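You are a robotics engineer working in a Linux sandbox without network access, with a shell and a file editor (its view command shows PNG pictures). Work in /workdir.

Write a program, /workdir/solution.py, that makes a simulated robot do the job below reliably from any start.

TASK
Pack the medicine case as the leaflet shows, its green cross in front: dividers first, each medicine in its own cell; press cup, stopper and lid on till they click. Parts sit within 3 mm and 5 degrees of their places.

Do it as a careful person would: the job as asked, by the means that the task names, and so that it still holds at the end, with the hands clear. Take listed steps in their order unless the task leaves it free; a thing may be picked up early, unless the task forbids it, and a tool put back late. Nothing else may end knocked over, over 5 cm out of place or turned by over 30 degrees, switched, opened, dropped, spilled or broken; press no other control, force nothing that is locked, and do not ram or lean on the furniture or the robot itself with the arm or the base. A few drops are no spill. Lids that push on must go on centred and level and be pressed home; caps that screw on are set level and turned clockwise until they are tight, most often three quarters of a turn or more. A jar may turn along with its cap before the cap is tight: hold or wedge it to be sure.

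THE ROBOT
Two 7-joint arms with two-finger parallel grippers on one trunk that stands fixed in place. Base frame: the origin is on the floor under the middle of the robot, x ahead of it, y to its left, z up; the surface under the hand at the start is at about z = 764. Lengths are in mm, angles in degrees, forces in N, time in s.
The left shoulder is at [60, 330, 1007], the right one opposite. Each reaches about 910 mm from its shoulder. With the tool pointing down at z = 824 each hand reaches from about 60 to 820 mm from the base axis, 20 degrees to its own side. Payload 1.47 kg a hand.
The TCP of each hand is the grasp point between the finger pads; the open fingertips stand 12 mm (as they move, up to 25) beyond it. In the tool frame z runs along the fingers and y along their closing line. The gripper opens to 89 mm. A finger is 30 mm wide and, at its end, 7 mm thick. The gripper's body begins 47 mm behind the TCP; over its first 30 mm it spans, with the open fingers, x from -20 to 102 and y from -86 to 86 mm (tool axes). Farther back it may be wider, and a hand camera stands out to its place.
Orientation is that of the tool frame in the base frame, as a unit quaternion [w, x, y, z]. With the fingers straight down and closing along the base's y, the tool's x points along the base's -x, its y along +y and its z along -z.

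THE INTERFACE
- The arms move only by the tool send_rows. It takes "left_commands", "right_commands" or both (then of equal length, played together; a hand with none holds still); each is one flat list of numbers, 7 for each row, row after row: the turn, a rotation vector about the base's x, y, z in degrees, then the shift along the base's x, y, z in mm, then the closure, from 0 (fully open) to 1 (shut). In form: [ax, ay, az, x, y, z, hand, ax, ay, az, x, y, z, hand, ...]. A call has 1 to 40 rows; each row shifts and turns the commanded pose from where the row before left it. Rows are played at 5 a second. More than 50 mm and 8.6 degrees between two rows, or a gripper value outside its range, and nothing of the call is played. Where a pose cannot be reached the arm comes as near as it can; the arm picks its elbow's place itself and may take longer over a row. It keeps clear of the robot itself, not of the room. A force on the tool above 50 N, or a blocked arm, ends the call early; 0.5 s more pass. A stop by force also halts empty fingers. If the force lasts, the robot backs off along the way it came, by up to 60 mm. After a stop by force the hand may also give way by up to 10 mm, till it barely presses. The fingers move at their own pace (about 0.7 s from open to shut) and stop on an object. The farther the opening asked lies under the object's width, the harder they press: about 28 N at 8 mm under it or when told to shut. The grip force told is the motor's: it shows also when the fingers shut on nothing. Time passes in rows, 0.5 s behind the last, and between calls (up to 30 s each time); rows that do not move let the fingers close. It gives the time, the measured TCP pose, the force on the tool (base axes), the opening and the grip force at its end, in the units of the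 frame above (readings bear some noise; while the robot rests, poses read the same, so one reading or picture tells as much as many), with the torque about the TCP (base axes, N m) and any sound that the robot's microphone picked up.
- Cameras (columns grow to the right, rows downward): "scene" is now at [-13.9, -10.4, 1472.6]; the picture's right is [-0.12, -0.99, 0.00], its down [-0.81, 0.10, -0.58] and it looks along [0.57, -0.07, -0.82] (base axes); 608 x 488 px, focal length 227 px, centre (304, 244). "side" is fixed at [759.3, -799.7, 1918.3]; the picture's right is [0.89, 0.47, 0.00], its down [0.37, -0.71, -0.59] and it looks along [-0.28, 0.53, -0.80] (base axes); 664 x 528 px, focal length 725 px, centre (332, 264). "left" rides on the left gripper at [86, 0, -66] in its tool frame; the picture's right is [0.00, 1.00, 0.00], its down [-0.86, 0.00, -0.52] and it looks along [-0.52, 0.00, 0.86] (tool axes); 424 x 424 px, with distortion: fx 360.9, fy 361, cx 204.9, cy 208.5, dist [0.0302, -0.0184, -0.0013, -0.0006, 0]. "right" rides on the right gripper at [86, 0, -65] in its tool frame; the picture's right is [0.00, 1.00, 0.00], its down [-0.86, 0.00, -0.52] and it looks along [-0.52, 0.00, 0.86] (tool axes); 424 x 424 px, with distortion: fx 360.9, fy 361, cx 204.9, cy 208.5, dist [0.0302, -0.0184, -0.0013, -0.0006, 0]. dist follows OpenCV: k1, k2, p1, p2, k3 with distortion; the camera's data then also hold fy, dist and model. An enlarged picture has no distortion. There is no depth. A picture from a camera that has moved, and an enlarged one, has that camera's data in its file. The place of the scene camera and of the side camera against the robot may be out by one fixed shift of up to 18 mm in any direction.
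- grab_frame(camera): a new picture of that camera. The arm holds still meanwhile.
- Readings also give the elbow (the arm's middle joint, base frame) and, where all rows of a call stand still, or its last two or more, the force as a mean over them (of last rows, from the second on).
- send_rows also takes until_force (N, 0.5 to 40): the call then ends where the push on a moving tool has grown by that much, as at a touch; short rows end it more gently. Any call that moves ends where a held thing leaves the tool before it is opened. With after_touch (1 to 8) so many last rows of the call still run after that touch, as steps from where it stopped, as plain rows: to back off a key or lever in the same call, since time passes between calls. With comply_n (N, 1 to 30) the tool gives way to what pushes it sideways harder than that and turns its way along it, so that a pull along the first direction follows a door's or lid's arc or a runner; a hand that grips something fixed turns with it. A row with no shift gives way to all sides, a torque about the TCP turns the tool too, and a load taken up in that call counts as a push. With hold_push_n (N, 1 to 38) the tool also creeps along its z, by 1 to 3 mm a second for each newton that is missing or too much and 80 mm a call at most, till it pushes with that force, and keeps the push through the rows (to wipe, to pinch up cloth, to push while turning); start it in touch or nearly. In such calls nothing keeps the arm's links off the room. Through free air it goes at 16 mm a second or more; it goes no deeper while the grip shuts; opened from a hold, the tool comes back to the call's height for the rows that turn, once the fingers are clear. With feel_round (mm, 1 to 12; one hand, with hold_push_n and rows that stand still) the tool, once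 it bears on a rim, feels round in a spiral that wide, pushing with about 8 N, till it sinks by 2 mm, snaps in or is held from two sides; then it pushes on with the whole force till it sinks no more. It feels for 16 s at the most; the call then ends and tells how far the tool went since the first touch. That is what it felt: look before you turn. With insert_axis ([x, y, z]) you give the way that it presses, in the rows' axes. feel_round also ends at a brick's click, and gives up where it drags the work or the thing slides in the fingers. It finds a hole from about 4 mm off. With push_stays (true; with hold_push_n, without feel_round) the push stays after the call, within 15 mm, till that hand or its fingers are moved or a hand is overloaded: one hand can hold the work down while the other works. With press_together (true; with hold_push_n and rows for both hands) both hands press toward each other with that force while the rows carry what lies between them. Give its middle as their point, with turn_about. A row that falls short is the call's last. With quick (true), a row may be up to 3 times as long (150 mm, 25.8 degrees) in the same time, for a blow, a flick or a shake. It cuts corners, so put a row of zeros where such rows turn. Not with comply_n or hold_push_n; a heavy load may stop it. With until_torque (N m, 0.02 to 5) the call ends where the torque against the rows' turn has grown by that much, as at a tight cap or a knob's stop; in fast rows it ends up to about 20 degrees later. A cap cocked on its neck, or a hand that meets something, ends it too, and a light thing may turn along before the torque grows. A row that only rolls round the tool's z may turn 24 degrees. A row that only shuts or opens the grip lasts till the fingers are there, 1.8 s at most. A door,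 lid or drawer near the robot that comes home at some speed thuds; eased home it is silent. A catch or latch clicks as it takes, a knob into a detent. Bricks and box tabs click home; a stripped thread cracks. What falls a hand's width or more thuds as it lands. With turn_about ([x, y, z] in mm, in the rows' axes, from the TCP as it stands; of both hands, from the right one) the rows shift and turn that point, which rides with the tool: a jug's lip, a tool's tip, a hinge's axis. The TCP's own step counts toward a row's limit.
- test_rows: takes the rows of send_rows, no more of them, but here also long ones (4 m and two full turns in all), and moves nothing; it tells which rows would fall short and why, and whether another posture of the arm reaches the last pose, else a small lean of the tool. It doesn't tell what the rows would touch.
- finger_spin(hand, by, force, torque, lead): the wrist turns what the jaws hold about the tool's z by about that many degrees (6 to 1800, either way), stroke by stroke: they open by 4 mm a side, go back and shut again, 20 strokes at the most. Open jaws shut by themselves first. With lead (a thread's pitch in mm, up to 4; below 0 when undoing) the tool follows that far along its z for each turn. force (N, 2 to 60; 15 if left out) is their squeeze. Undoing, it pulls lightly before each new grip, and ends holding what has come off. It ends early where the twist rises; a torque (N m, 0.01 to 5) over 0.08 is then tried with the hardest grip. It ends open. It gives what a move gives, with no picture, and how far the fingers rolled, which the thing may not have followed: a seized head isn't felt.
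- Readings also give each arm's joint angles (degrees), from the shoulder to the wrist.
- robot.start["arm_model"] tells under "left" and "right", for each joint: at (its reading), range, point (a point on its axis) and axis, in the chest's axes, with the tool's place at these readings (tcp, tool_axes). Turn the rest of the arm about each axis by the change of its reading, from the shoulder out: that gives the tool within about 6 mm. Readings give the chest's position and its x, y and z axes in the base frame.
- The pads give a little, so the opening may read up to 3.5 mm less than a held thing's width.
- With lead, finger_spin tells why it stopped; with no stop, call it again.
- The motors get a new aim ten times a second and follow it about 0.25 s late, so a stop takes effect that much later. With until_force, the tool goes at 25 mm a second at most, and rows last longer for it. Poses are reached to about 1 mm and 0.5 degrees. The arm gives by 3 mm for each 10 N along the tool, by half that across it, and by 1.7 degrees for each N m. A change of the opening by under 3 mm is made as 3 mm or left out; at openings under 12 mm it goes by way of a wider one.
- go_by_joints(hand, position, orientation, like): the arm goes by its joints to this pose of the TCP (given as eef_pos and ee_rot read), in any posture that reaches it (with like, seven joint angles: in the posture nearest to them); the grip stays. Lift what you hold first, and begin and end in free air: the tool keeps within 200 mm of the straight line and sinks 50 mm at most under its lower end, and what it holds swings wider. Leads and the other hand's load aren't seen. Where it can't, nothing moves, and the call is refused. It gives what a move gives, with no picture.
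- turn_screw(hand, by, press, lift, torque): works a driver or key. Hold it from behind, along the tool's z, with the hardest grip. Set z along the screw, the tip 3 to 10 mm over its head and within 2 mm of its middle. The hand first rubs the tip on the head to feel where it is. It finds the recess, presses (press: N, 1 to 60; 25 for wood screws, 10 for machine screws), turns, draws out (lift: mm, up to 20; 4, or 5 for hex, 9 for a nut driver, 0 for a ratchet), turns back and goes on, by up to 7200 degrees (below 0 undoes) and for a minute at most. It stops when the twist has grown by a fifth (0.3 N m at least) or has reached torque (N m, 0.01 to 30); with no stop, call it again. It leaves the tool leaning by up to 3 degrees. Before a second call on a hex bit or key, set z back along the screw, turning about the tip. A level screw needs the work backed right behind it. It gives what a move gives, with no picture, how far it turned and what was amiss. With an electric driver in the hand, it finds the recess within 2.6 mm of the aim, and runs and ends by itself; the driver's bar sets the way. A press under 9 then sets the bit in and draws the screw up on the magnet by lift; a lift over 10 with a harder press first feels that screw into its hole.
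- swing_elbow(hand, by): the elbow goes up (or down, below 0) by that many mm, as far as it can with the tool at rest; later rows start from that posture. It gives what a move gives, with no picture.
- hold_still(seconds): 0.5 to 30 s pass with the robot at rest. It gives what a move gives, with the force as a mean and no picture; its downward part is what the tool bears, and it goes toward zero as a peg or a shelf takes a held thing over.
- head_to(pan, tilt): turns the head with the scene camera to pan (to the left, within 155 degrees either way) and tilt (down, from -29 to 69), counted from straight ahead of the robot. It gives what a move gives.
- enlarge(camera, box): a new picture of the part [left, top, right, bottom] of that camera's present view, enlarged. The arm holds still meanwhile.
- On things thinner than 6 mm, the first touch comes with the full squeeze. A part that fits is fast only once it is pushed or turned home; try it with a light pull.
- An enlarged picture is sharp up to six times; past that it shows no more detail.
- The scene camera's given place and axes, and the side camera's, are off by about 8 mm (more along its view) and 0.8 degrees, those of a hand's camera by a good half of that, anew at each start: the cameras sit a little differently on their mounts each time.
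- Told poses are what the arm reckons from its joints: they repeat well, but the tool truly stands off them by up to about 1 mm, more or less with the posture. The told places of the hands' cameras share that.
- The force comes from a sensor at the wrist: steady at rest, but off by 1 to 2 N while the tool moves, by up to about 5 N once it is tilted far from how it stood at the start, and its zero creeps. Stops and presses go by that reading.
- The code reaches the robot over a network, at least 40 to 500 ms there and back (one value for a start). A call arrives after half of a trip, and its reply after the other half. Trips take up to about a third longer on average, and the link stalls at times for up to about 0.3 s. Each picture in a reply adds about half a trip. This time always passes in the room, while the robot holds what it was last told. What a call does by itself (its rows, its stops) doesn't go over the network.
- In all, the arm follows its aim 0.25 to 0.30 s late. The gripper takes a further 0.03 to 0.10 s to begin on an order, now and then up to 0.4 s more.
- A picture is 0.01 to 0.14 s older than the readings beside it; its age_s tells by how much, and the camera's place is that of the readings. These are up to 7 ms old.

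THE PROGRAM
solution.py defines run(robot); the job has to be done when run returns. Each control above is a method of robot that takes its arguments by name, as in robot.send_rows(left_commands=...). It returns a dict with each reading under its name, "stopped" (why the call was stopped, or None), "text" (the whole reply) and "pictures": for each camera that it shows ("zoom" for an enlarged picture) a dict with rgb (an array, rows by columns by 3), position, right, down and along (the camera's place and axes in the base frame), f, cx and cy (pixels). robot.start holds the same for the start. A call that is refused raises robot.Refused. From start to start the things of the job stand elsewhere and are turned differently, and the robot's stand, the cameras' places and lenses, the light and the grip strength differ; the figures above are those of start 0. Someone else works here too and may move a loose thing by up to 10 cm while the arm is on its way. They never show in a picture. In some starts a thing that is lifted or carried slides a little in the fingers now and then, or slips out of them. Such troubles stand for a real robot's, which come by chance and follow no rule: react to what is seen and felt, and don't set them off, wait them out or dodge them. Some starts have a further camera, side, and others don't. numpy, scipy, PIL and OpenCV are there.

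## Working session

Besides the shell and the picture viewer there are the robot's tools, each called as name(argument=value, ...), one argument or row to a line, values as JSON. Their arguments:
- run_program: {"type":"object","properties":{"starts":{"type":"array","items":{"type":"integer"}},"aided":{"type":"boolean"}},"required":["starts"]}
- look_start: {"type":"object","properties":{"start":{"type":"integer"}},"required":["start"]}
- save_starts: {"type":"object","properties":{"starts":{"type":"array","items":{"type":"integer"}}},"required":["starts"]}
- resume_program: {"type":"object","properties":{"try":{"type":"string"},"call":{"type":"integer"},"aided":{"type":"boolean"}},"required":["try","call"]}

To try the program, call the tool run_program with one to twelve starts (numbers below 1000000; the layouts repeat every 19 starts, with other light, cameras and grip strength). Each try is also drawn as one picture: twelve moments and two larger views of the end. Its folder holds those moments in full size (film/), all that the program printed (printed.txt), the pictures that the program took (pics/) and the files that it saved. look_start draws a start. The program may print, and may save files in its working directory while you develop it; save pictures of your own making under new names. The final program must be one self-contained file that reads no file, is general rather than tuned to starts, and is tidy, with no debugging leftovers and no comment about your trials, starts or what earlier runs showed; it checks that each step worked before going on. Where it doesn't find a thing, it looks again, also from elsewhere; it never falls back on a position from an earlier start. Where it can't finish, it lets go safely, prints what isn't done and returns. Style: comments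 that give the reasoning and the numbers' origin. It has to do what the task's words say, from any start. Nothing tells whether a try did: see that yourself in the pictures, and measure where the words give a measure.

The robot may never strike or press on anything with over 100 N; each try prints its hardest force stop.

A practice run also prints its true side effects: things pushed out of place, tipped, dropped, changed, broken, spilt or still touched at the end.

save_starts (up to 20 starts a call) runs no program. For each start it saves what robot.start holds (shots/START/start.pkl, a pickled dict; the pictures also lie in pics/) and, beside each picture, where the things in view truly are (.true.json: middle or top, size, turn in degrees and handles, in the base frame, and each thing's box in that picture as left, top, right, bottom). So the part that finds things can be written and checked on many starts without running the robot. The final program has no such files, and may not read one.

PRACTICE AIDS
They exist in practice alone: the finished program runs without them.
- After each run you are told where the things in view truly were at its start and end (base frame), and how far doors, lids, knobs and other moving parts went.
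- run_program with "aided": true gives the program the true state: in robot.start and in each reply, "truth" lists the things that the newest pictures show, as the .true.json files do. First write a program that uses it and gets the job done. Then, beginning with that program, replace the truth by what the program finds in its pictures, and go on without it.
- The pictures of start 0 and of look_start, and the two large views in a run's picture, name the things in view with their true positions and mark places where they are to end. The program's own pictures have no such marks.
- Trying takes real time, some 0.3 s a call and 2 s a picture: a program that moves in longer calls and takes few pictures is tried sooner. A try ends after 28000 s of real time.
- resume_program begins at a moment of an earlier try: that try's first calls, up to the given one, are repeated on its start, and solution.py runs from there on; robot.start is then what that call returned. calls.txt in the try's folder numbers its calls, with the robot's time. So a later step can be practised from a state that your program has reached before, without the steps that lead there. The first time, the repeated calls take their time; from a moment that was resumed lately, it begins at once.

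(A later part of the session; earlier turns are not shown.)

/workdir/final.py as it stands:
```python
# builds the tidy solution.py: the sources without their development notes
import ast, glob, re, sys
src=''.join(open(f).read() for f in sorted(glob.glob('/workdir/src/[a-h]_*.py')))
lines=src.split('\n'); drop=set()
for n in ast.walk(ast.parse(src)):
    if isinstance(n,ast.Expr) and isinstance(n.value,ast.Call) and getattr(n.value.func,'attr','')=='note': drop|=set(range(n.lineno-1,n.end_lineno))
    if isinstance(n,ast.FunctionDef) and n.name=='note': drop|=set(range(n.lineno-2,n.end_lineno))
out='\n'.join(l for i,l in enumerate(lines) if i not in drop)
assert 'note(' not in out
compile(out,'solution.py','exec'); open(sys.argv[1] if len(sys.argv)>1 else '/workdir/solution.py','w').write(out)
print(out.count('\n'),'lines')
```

```bash
cd /workdir && python3 final.py && awk 'length>100' solution.py | wc -l && sed -n 1,620p solution.py
```

```text
2391 lines
0
"""Packs the medicine case: dividers, back row, stopper and cup, front row, lid.

Every part has a small solid model. A part is found by its colour, and measured by fitting the
model's edges to pictures from the hand cameras, which are first calibrated on the case itself.
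Each part is measured where it stands, again in the fingers just above its place, and once more
after it is let go; whatever is not as it should be is picked up and placed anew.

Lengths are in mm, angles in degrees, forces in N. A pose is a 4 x 4 matrix.
"""
import collections
import contextlib
import functools
import itertools
import math

import cv2
import numpy as np
from scipy.optimize import least_squares
from scipy.spatial import ConvexHull
from scipy.spatial.transform import Rotation

X, Y, Z = np.eye(3)


class Trouble(Exception):
    """A step did not go as it should; the caller looks at the scene again and decides."""


# ------------------------------------------------------------------------------------ poses

def unit(v):
    return v / np.maximum(np.linalg.norm(v, axis=-1, keepdims=True), 1e-9)


def turn(axis, degrees):
    return Rotation.from_rotvec(np.asarray(axis, float) * degrees, degrees=True).as_matrix()


def turn_vector(R):
    return Rotation.from_matrix(R).as_rotvec(degrees=True)


def angle_between(a, b):
    return math.degrees(math.acos(np.clip(unit(a) @ unit(b), -1, 1)))


def pose(p=(0, 0, 0), R=np.eye(3)):
    T = np.eye(4)
    T[:3, :3], T[:3, 3] = R, p
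    return T


def told_pose(p, axes):
    """The pose with these x, y and z axes. They are told to few decimals, so are squared up."""
    return pose(p, Rotation.from_matrix(np.transpose(axes)).as_matrix())


def inverse(T):
    return pose(-T[:3, :3].T @ T[:3, 3], T[:3, :3].T)


def apply(T, points):
    return np.asarray(points, float) @ T[:3, :3].T + T[:3, 3]


def shifted(T, by):
    return pose(T[:3, 3] + by, T[:3, :3])


def nudged(T, step):
    """T shifted by step[:3] and turned about its own origin by step[3:], in the base's axes."""
    return pose(T[:3, 3] + step[:3], turn(step[3:], 1) @ T[:3, :3])


def difference(T, start):
    """The step for which nudged(start, step) is T."""
    return np.r_[T[:3, 3] - start[:3, 3], turn_vector(T[:3, :3] @ start[:3, :3].T)]


def heading(v):
    return math.degrees(math.atan2(v[1], v[0]))


def pointing_down(yaw, lean=0.0):
    """Tool axes with the camera on the side `yaw` and the fingers leaning toward that side."""
    return turn(Z, yaw) @ turn(Y, -lean) @ np.diag([1.0, -1.0, -1.0])


# ----------------------------------------------------------------------------- solid models

class Solid:
    """The convex hull of some points, kept as planes (normal, offset) and as edge samples."""

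    def __init__(self, points, colour=None):
        self.points, self.colour = np.array(points, float), colour
        self.hull = ConvexHull(self.points)
        self.planes = np.unique(self.hull.equations.round(5), axis=0)
        self.low, self.high = self.points.min(0), self.points.max(0)
        self.middle = (self.low + self.high) / 2
        self.radius = np.linalg.norm(self.points - self.middle, axis=1).max()

    def distance(self, points):
        """Distance from the surface, below 0 inside; on the safe side near corners."""
        return (points @ self.planes[:, :3].T + self.planes[:, 3]).max(-1)

    def hides(self, eye, points, shrink):
        """Whether the solid, made smaller by `shrink`, lies between the eye and each point."""
        at_eye = self.planes[:, :3] @ eye + self.planes[:, 3] + shrink
        slope = (points - eye) @ self.planes[:, :3].T
        crossing = -at_eye / np.where(np.abs(slope) < 1e-9, 1e-9, slope)
        enters = np.where(slope < 0, crossing, 0).max(1)
        leaves = np.where(slope >= 0, crossing, 1).min(1)
        return np.maximum(enters, 0) < np.minimum(leaves, 1)

    def edge_samples(self, spacing):
        """Rows of (point, direction, normal of one face, normal of the other)."""
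        normals, rows = self.hull.equations[:, :3], []
        for face, (corners, others) in enumerate(zip(self.hull.simplices, self.hull.neighbors)):
            for k, other in enumerate(others):
                if other > face and normals[face] @ normals[other] < 0.9999:
                    a, b = self.points[np.delete(corners, k)]
                    count = max(1, round(np.linalg.norm(b - a) / spacing))
                    rows += [np.r_[a + (b - a) * (i + 0.5) / count, unit(b - a),
                                   normals[face], normals[other]] for i in range(count)]
        return np.array(rows).reshape(-1, 4, 3)

    def surface(self, spacing):
        """Points all over the surface, about `spacing` apart, the corners among them."""
        points = []
        for a, b, c in self.points[self.hull.simplices]:
            n = math.ceil(np.linalg.norm([a - b, b - c, c - a], axis=1).max() / spacing)
            points += [(i * a + j * b + (n - i - j) * c) / n
                       for i in range(n + 1) for j in range(n + 1 - i)]
        points = np.vstack([self.points, points])
        return points[np.unique(np.rint(points / spacing * 1.2), axis=0, return_index=True)[1]]


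class Pipe(Solid):
    """A solid of revolution that is open at its top (`up` = 1) or foot (-1): one more edge."""

    def __init__(self, solid, bore, up):
        super().__init__(solid.points, solid.colour)
        self.bore, self.up = bore, up * Z

    def edge_samples(self, spacing):
        count = round(2 * math.pi * self.bore / spacing)
        around = np.linspace(0, 2 * math.pi, count, endpoint=False)
        mouth = self.up * (self.points @ self.up).max()
        rim = [[mouth + self.bore * r, np.cross(Z, r), self.up, unit(self.up - 0.6 * r)]
               for r in np.c_[np.cos(around), np.sin(around), 0 * around]]
        return np.vstack([super().edge_samples(spacing), rim])


def box(x, y, z, colour=None):
    """A box; each extent is a (from, to) pair, or a size about zero."""
    spans = [s if isinstance(s, tuple) else (-s / 2, s / 2) for s in (x, y, z)]
    return Solid(list(itertools.product(*spans)), colour)


def bevelled(x, y, z, bevel, colour):
    """A box as above, with its edges bevelled."""
    plain = box(x, y, z)
    inward = bevel * np.sign(plain.middle - plain.points)
    return Solid(np.vstack([plain.points + inward * (1 - axis) for axis in (X, Y, Z)]), colour)


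def frame(length_x, length_y, wall, z, colour):
    """The four walls of a rectangle with these outer lengths."""
    x, y = length_x / 2, length_y / 2
    return [box((-x, wall - x), length_y, z, colour), box((x - wall, x), length_y, z, colour),
            box(length_x - 2 * wall, (-y, wall - y), z, colour),
            box(length_x - 2 * wall, (y - wall, y), z, colour)]


def lathe(colour, *profile, sides=40):
    """A solid of revolution about z, from its (radius, height) points."""
    around = np.arange(sides) * 2 * math.pi / sides
    points = [(r * math.cos(a), r * math.sin(a), z) for r, z in profile for a in around]
    return Solid(points, colour)


def plate(*outline):
    """A piece of a divider, 3 mm thick in the y-z plane, from its (y, z) corners."""
    return Solid([(x, y, z) for y, z in outline for x in (-1.5, 1.5)], "teal")


class Shape:
    """A part's model: convex solids, with the origin under the middle of its foot."""

    def __init__(self, *solids, spacing=2.5):
        self.solids, self.spacing = solids, spacing
        self.points = np.vstack([s.points for s in solids])
        self.middle = (self.points.min(0) + self.points.max(0)) / 2
        self.radius = np.linalg.norm(self.points - self.middle, axis=1).max()

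    def surface(self):
        return np.vstack([s.surface(8) for s in self.solids])

    def samples(self):
        """The solids' edge samples, and the colour that goes with each."""
        samples = [s.edge_samples(self.spacing) for s in self.solids]
        colours = np.concatenate([[s.colour] * len(e) for s, e in zip(self.solids, samples)])
        samples = np.vstack(samples)
        # Where two solids meet flush there is no edge to see: of the four quarters round a
        # square edge, an even number is then filled.
        p, _, a, b = samples.transpose(1, 0, 2)
        filled = sum(self.distance(p + 0.2 * (i * a + j * b)) < 0 for i in (-1, 1) for j in (-1, 1))
        real = (np.abs((a * b).sum(1)) > 0.1) | (filled % 2 == 1)
        return samples[real], colours[real]

    def distance(self, points):
        return np.min([s.distance(points) for s in self.solids], axis=0)

    def edges(self, eye):
        """Creases and outlines that face the eye: point, direction, way out, outline's colour."""
        samples, colours = self.samples
        p, along, a, b = samples.transpose(1, 0, 2)
        sight = unit(eye - p)
        faces_a, faces_b = (a * sight).sum(1) > 0, (b * sight).sum(1) > 0
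        outline = faces_a != faces_b
        keep = outline | (faces_a & faces_b & ((a * b).sum(1) < 0.9))   # creases over 25 degrees
        return p[keep], along[keep], unit(a + b)[keep], np.where(outline, colours, None)[keep]


# A thing is a pair (shape, pose).

def hidden(eye, points, things, shrink):
    """Which of the points lie behind one of the things, each made smaller by `shrink`."""
    behind = np.zeros(len(points), bool)
    for shape, T in things:
        start, local = apply(inverse(T), eye), apply(inverse(T), points)
        sight = unit(local - start)
        for solid in shape.solids:
            to_middle = solid.middle - start
            near = to_middle @ to_middle - (sight @ to_middle) ** 2 < (solid.radius + 3) ** 2
            near &= ~behind
            if near.any():
                behind[near] = solid.hides(start, local[near], shrink)
    return behind


def clearance(points, things, enough):
    """The least distance of the points from the things, or `enough` if it is more."""
    low, high = points.min(0), points.max(0)
    for shape, T in things:
        middle = apply(T, shape.middle)
        if np.linalg.norm(middle - np.clip(middle, low, high)) < shape.radius + enough:
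            local = apply(inverse(T), points)
            for solid in shape.solids:
                near = local[((local > solid.low - enough) & (local < solid.high + enough)).all(1)]
                if len(near):
                    enough = min(enough, solid.distance(near).min())
    return enough

# ------------------------------------------------------------------------------------ seeing

# Middle and spread of the hue, least and most saturation and most brightness of the parts'
# colours, measured against the case's white. The wood has hue 25 to 31 and saturation under 0.52.
COLOURS = {"brown": (12, 13, 0.3, 2, 0.45), "orange": (23, 11, 0.64, 2, 9),
           "yellow": (46, 9, 0.55, 2, 9), "green": (114, 22, 0.25, 2, 9),
           "teal": (162, 24, 0.25, 2, 9), "blue": (219, 15, 0.3, 2, 9),
           "purple": (276, 24, 0.25, 2, 9), "pink": (341, 17, 0.27, 0.54, 9),
           "red": (1, 11, 0.53, 2, 9)}


class Camera:
    """What is learnt about one camera: its seat on its mount, and its white."""

    def __init__(self):
        self.seat = np.eye(4)
        self.white = np.float32([200, 195, 185])        # warm white, until the case has been seen


class View:
    """One undistorted picture with its camera's pose, and the (shape, pose) of the grippers.

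    `error` takes the told pose of what carries the camera to the true one.
    """

    def __init__(self, picture, camera, grippers=(), error=np.eye(4)):
        self.camera, self.grippers, self.error = camera, list(grippers), error
        self.rgb = picture["rgb"].astype(np.float32)
        self.told = told_pose(picture["position"], [picture[k] for k in ("right", "down", "along")])
        self.f, self.centre = picture["f"], np.array([picture["cx"], picture["cy"]]) - 0.5
        self.size = np.array(self.rgb.shape[1::-1])
        # In logarithms an edge is as strong in shade as in light; the 14 keeps dark grain down.
        self.log = cv2.GaussianBlur(np.log(self.rgb + 14), (0, 0), 0.8)
        self.masks = {}

    @property
    def pose(self):
        return self.error @ self.told @ self.camera.seat

    @property
    def eye(self):
        return self.pose[:3, 3]

    def project(self, points, camera_pose=None):
        q = apply(inverse(self.pose if camera_pose is None else camera_pose), points)
        return self.centre + self.f * q[..., :2] / np.maximum(q[..., 2:], 1)

    def on_level(self, pixels, z):
        """Where the rays through these pixels meet the height z."""
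        pixels = np.asarray(pixels, float)
        rays = np.c_[(pixels - self.centre) / self.f, np.ones(len(pixels))] @ self.pose[:3, :3].T
        return self.eye + rays * (z - self.eye[2]) / np.minimum(rays[:, 2:], -0.01)

    def pixels_per_mm(self, point):
        return self.f / max(apply(inverse(self.pose), point)[2], 1)

    def contains(self, pixels, border=0):
        return ((pixels >= border) & (pixels <= self.size - 1 - border)).all(-1)

    def mask(self, colour):
        """From 0 to 1 for each pixel: how surely it has this colour."""
        if colour not in self.masks:
            rgb = cv2.GaussianBlur(self.rgb + 1, (0, 0), 1.0) / self.camera.white
            hue, saturation, value = cv2.split(cv2.cvtColor(rgb, cv2.COLOR_RGB2HSV))
            if colour == "white":       # the tablecloth is pale too, but 8 % short of green
                pinkness = (rgb[..., 0] + rgb[..., 2]) / 2 / rgb[..., 1] - 1
                tests = [(0.04 - np.abs(pinkness)) / 0.025, (0.22 - saturation) / 0.06,
                         (value - 0.35) / 0.1]
            else:
                middle, spread, dull, vivid, brightest = COLOURS[colour]
                tests = [(spread - np.abs((hue - middle + 180) % 360 - 180)) / 4,
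                         (saturation - dull) / 0.08, (vivid - saturation) / 0.08,
                         (brightest - value) / 0.08, (value - 0.1) / 0.05]
            self.masks[colour] = np.clip(0.5 + np.min(tests, axis=0), 0, 1)
        return self.masks[colour]

    def silhouette(self, things):
        image = np.zeros(self.rgb.shape[:2], np.uint8)
        for shape, T in things:
            paint(image, self.project, shape, T)
        return image


def paint(image, project, shape, T):
    for solid in shape.solids:
        corners = np.clip(project(apply(T, solid.points)), -9000, 9000)
        cv2.fillConvexPoly(image, cv2.convexHull((corners * 8).astype(np.int32)), 1, shift=3)


def sample(image, pixels):
    pixels = pixels.astype(np.float32)
    return cv2.remap(image, pixels[..., 0], pixels[..., 1], cv2.INTER_LINEAR,
                     borderMode=cv2.BORDER_REPLICATE)


def smooth_rows(rows, sigma):
    return cv2.GaussianBlur(rows, (2 * math.ceil(3 * sigma) + 1, 1), sigma,
                            borderType=cv2.BORDER_REPLICATE)


class Traces:
    """A model's visible edges in one view, and what the picture holds along a line across each.

    `strength[i, k]` tells how much the picture looks like an edge at `offsets[k]` pixels from the
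    i-th edge point; `slopes[i]` how far that point moves across its edge as the pose is nudged.
    """

    def __init__(self, view, shape, T, others, reach):
        self.view, self.scale = view, view.pixels_per_mm(apply(T, shape.middle))
        local, along, outward, colours = shape.edges(apply(inverse(T), view.eye))
        points = apply(T, local)
        pixels = view.project(points)
        tangents = view.project(apply(T, local + along)) - pixels
        keep = view.contains(pixels, 3) & (np.linalg.norm(tangents, axis=1) > 0.15 * self.scale)
        keep[keep] = ~hidden(view.eye, points[keep], [(shape, T)], 0.25)
        keep[keep] = ~hidden(view.eye, points[keep], list(others) + view.grippers, -0.7)
        self.local, self.points, self.pixels = local[keep], points[keep], pixels[keep]
        self.count, self.colours = int(keep.sum()), colours[keep]
        if not self.count:
            return
        tangents = unit(tangents[keep])
        normals = tangents[:, ::-1] * [1, -1]
        out = view.project(self.points + outward[keep] @ T[:3, :3].T) - self.pixels
        self.normals = normals * np.where((normals * out).sum(1) < 0, -1, 1)[:, None]
        self.half = int(reach * self.scale) + 6
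        self.offsets = np.arange(-self.half, self.half + 1)
        self.line = self.pixels[:, None] + self.offsets[:, None] * self.normals[:, None]
        span = float(np.clip(0.5 * self.scale, 0.8, 2.5))    # averaging along the edge, for grain
        profile = sum(sample(view.log, self.line + k * span * tangents[:, None])
                      for k in (-1, 0, 1)) / 3
        self.gradient = np.linalg.norm(np.gradient(profile, axis=1), axis=2)
        # Wood grain and shading are soft slopes: only what stands out from its flanks counts.
        crisp = self.gradient - cv2.erode(self.gradient, np.ones((1, 7), np.uint8))
        self.strength = (crisp / (crisp + 0.03)).astype(np.float32)
        about = apply(T, shape.middle)
        moves = [np.broadcast_to(axis, self.points.shape) for axis in (X, Y, Z)]
        moves += [np.cross(axis, self.points - about) * math.pi / 180 for axis in (X, Y, Z)]
        self.slopes = np.array([((view.project(self.points + 0.1 * m) - self.pixels)
                                 * self.normals).sum(1) * 10 for m in moves]).T

    def colour_steps(self, width):
        """High where the part's colour lies just inside an outline and not just outside it."""
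        steps = np.zeros_like(self.strength)
        width = max(2, round(width * self.scale))
        kernel = np.r_[np.ones(width), 0, -np.ones(width)].astype(np.float32)[None] / width
        for colour in set(self.colours) - {None}:
            rows = self.colours == colour
            steps[rows] = cv2.filter2D(sample(self.view.mask(colour), self.line[rows]), -1, kernel,
                                       borderType=cv2.BORDER_REPLICATE)
        return steps

    def nearest_edges(self, within):
        """For each point: the offset (px) of the best edge `within` mm or so, and its worth."""
        g = self.gradient
        peaks = np.zeros(g.shape, bool)
        peaks[:, 1:-1] = (g[:, 1:-1] >= g[:, :-2]) & (g[:, 1:-1] > g[:, 2:])
        nearness = np.exp(-0.5 * (self.offsets / max(within * self.scale, 0.9)) ** 2)
        worth = peaks * self.strength * nearness
        rows, k = np.arange(self.count), np.clip(worth.argmax(1), 1, len(self.offsets) - 2)
        left, top, right = g[rows, k - 1], g[rows, k], g[rows, k + 1]       # a parabola's peak
        fraction = np.clip((right - left) / (2 * (2 * top - left - right) + 1e-9), -0.5, 0.5)
        return self.offsets[k] + fraction, worth[rows, k]


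def moved(shape, T, step):
    """T shifted by step[:3] and turned by step[3:] about the shape's middle."""
    about = apply(T, shape.middle)
    return nudged(pose(about), step) @ pose(-about) @ T


def fit(shape, T, views, freedom, others=(), search=True):
    """The pose near T at which the model's edges lie best on the pictures' edges, and how well.

    The columns of `freedom` (6 x n) are the steps by which T may be wrong. They are searched at
    random, ever more narrowly, for the best sum of edge and colour evidence; least squares on the
    nearest edges then finishes. The quality is the mean edge strength at the model's edges.
    """
    random, start = np.random.default_rng(0), T
    to_free = np.linalg.pinv(freedom)
    shifts, turns = np.linalg.norm(freedom.reshape(2, 3, -1), axis=1)
    span = shifts + turns * shape.radius / 80       # a degree moves an edge by about radius / 80
    widest = span.max()

    def traces(reach):
        found = [Traces(view, shape, T, others, reach) for view in views]
        return [t for t in found if t.count > 5]

    def drift():
        return to_free @ np.r_[apply(T, shape.middle) - apply(start, shape.middle),
                               difference(T, start)[3:]]

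    reach = widest
    while search and reach > 0.9:
        seen = traces(1.6 * reach)
        if not seen:
            return T, 0.0
        best, spread = np.zeros(len(span)), np.minimum(1, reach / span)
        for narrowing in (1, 0.5, 0.25):
            blur = max(reach * narrowing / 7, 0.2)
            tries = best + random.uniform(-1, 1, (700, len(span))) * spread * narrowing
            tries[0] = best
            score = -0.01 * ((tries + drift()) ** 2).sum(1)
            for t in seen:
                rows = np.arange(0, t.count, 1 + t.count // 220)
                width = max(blur * t.scale, 0.6)
                edges = cv2.dilate(t.strength, np.ones((1, 2 * int(width) + 1), np.uint8))
                evidence = smooth_rows(edges, width) + t.colour_steps(4 * blur)
                k = np.rint(tries @ (t.slopes[rows] @ freedom).T).astype(int) + t.half
                score += evidence[rows, np.clip(k, 0, 2 * t.half)].mean(1) / len(seen)
            best = tries[score.argmax()]
        T = moved(shape, T, freedom @ best)
        reach *= 0.45
    for within in (0.9, 0.6, 0.4, 0.3):
        seen = traces(3 * within)
        if not seen:
            return T, 0.0
        A, b = [np.eye(len(span))], [-drift()]
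        for t in seen:
            offset, worth = t.nearest_edges(within)
            weight = np.sqrt(worth) / max(0.4 * t.scale, 0.7)
            A.append(t.slopes @ freedom * weight[:, None])
            b.append(offset * weight)
        best = np.linalg.lstsq(np.vstack(A), np.concatenate(b), rcond=None)[0]
        T = moved(shape, T, freedom @ best)
    seen = traces(1)
    worth = [t.nearest_edges(0.4)[1] for t in seen]
    return T, float(np.concatenate(worth).mean()) if seen else 0.0


def free(shift, rise, tilt, yaw):
    """Freedom for `fit`, in the base's axes; what is given as 0 is held fixed."""
    steps = np.diag([shift, shift, rise, tilt, tilt, yaw]).astype(float)
    return steps[:, steps.any(0)]


def calibrate(shape, arms, looks):
    """Sets the arms' and their cameras' errors from looks at one fixed thing; returns its pose.

    A look is an arm, its joint angles, its view and the thing's pose as fitted in that view alone.
    The unknowns are scaled by how wrong each may be. After the interface, a camera's seat is out
    by some 5 mm and 0.5 degrees, and the tool by about 1 mm, which is 0.15 degrees in each joint's
    zero. Each told pose is out by a little more, and the thing stands level.
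    """
    seen = []
    for *_, view, T in looks:
        t = Traces(view, shape, T, (), 1)
        offset, worth = t.nearest_edges(0.4)
        pixels = t.pixels + offset[:, None] * t.normals
        seen.append((t.local, pixels, t.normals, np.sqrt(worth) * 0.7))
    scales = ([[30, 30, 30, 0.1, 0.1, 3]]
              + [[5, 5, 5, 0.5, 0.5, 0.5], [0.15] * 7, [0.5] * 3] * len(arms)
              + [[0.12, 0.12, 0.12, 0.025, 0.025, 0.025]] * len(looks))
    scale, ends = np.concatenate(scales), np.cumsum([len(s) for s in scales])
    poses = np.array([T for *_, T in looks])
    start = pose(poses[:, :3, 3].mean(0), turn(Z, heading(poses[0, :3, 0])))

    def adopt(unknowns):
        steps = iter(np.split(unknowns * scale, ends))
        T = nudged(start, next(steps))
        for arm in arms:
            arm.camera.seat = nudged(np.eye(4), next(steps))
            arm.zeros, arm.shift = next(steps), next(steps)
        for arm, joints, view, _ in looks:
            view.error = arm.error(joints)
        return T, steps

    def misfit(unknowns):
        (T, errors), rows = adopt(unknowns), [unknowns]
        for (*_, view, _), error, (local, pixels, normals, weight) in zip(looks, errors, seen):
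            expected = view.project(apply(T, local), nudged(view.pose, error))
            rows.append(((expected - pixels) * normals).sum(1) * weight)
        return np.concatenate(rows)

    return adopt(least_squares(misfit, np.zeros(len(scale))).x)[0]


# ------------------------------------------------------------------------------------- arms

FULL_OPENING = 88.9
ROW_SHIFT, ROW_TURN, MOST_ROWS = 45.0, 8.0, 40      # a little under the interface's limits
CAMERA_AT = np.array([86.0, 0.0, -66.0])            # in the tool frame, as the interface tells
CAMERA_ALONG = np.array([-0.518, 0.0, 0.855])
WRIST_BEHIND, WRIST_ASIDE = 247.0, 76.0             # from the TCP to joint 6, from arm_model
LONGEST_REACH = 636.0                               # shoulder to joint 6; 649 is fully stretched
JOINT_MARGIN = np.array([20, 10, 20, 8, 40, 10, 20])    # the arm picks its own elbow: leave room


def fingertip(opening):
    """How far the fingertips stand beyond the TCP; they swing on links 55 mm long."""
    return math.sqrt(55 ** 2 - (opening / 2 - 9) ** 2) - 30


@functools.lru_cache(maxsize=None)
def gripper(opening):
    """The gripper in the tool frame: its fingers, the whole of it, and points all over it.

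    The sizes are the interface's, filled in from the cameras' pictures of the hands.
    """
    y, tip = opening / 2, fingertip(opening)
    pads, links = [], []
    for s in (-1, 1):
        pads += [box(31, (s * y, s * (y + 6.5)), (tip - 39, tip)),
                 box(16, (s * (y + 6.5), s * (y + 12.5)), (tip - 40, tip - 7.5))]
        knee_y, knee_z = 52 + 0.4 * opening, -39 - 0.34 * opening
        outline = [(13.5, y + 4.5, tip - 40), (13.5, y + 17.5, tip - 40), (6, y + 12.5, tip - 22),
                   (7, knee_y, knee_z + 6), (7, knee_y, knee_z - 8), (15, 20, -75), (15, 50, -85)]
        links += [Solid([(t * a, s * b, c) for a, b, c in outline for t in (-1, 1)])]
    camera = [(68, -52), (88, -47), (103, -66), (103, -92), (30, -90), (30, -150)]
    body = [Solid([(s * x, t * 50, z) for x, z in ((20, -47), (33, -150))
                   for s in (-1, 1) for t in (-1, 1)]),
            Solid([(x, s * 15, z) for x, z in camera for s in (-1, 1)]),
            box((-57, -30), 50, (-118, -80)),
            lathe(None, (41, -260), (41, -150), sides=12)]
    points = ([s.surface(4.5) for s in pads] + [s.surface(8) for s in links]
              + [s.surface(13) for s in body])
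    return Shape(*pads, *links), Shape(*pads, *links, *body), np.vstack(points)


def capsule(a, b, radius):
    corners = unit(np.array([d for d in itertools.product((-1, 0, 1), repeat=3) if any(d)], float))
    return Solid(np.vstack([a + radius * corners, b + radius * corners]))


class Link:
    """The robot, with its latest readings and the number of clicks heard so far."""

    def __init__(self, robot):
        self.robot, self.readings, self.clicks = robot, dict(robot.start), 0

    def call(self, control, **arguments):
        try:
            reply = getattr(self.robot, control)(**arguments)
        except self.robot.Refused as refusal:
            raise Trouble(f"{control} was refused: {refusal}") from None
        self.readings.update(reply)
        self.clicks += any(word in str(reply.get("heard")) for word in ("click", "snap"))
        return reply


class Arm:
    """One arm. Rows are steps from the commanded pose, so that pose is tracked.

    `told` and `commanded` are as the arm reckons from its joints; `pose` and `aim` are the same
    with its error put right. `held` is None, or the part that the fingers have in the `hold`;
    `in_hand` is that part's pose in the tool frame.
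    """

    def __init__(self, link, name):
        self.link, self.name, self.camera = link, name, Camera()
        self.side = 1 if name == "left" else -1
        start = link.robot.start
        self.model = {k: np.array(v) for k, v in start["arm_model"][name].items()}
        self.chest = told_pose(start["chest position"], start["chest axes"])
        self.first_tool = told_pose(self.model["tcp"], self.model["tool_axes"])
        self.shoulder = apply(self.chest, self.model["point"][0])
        self.zeros, self.shift = np.zeros(7), np.zeros(3)       # errors: of the joints, of it all
        self.commanded, self.asked = self.told, self.opening
        self.held = self.hold = self.in_hand = None

    def reading(self, what):
        return np.array(self.link.readings[f"{self.name}_{what}"], float)

    def error(self, joints=None):
        """What takes a told pose of the tool to the true one, in this posture or the present."""
```

```bash
cd /workdir && for s in 155 158 163; do echo == $s; cat runs/027_start$s/printed.txt; done; ls src_v8
```

```text
== 155
saline: the saline has slid too far in the fingers
The case is packed and shut.
wall 2940 s, cpu 186 s, 648 calls, 174 pictures
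== 158
cup: the fingers did not get hold of the cup
The case is packed and shut.
wall 3116 s, cpu 207 s, 722 calls, 192 pictures
== 163
long divider: the left arm stopped: stopped (left hand): the held thing left the tool; the commanded pose is now the measured one
long divider: the fingers did not get hold of the long divider
saline: the right arm stopped: stopped in row 3 (right hand): the held thing left the tool; the commanded pose is now the measured one
The case is packed and shut.
wall 3758 s, cpu 403 s, 724 calls, 205 pictures
a_head.py
b_shapes.py
c_vision.py
d_arm.py
e_parts.py
f_find.py
g_cell.py
h_job.py
z_chaos.py
z_div.py
z_drag.py
z_harness.py
```

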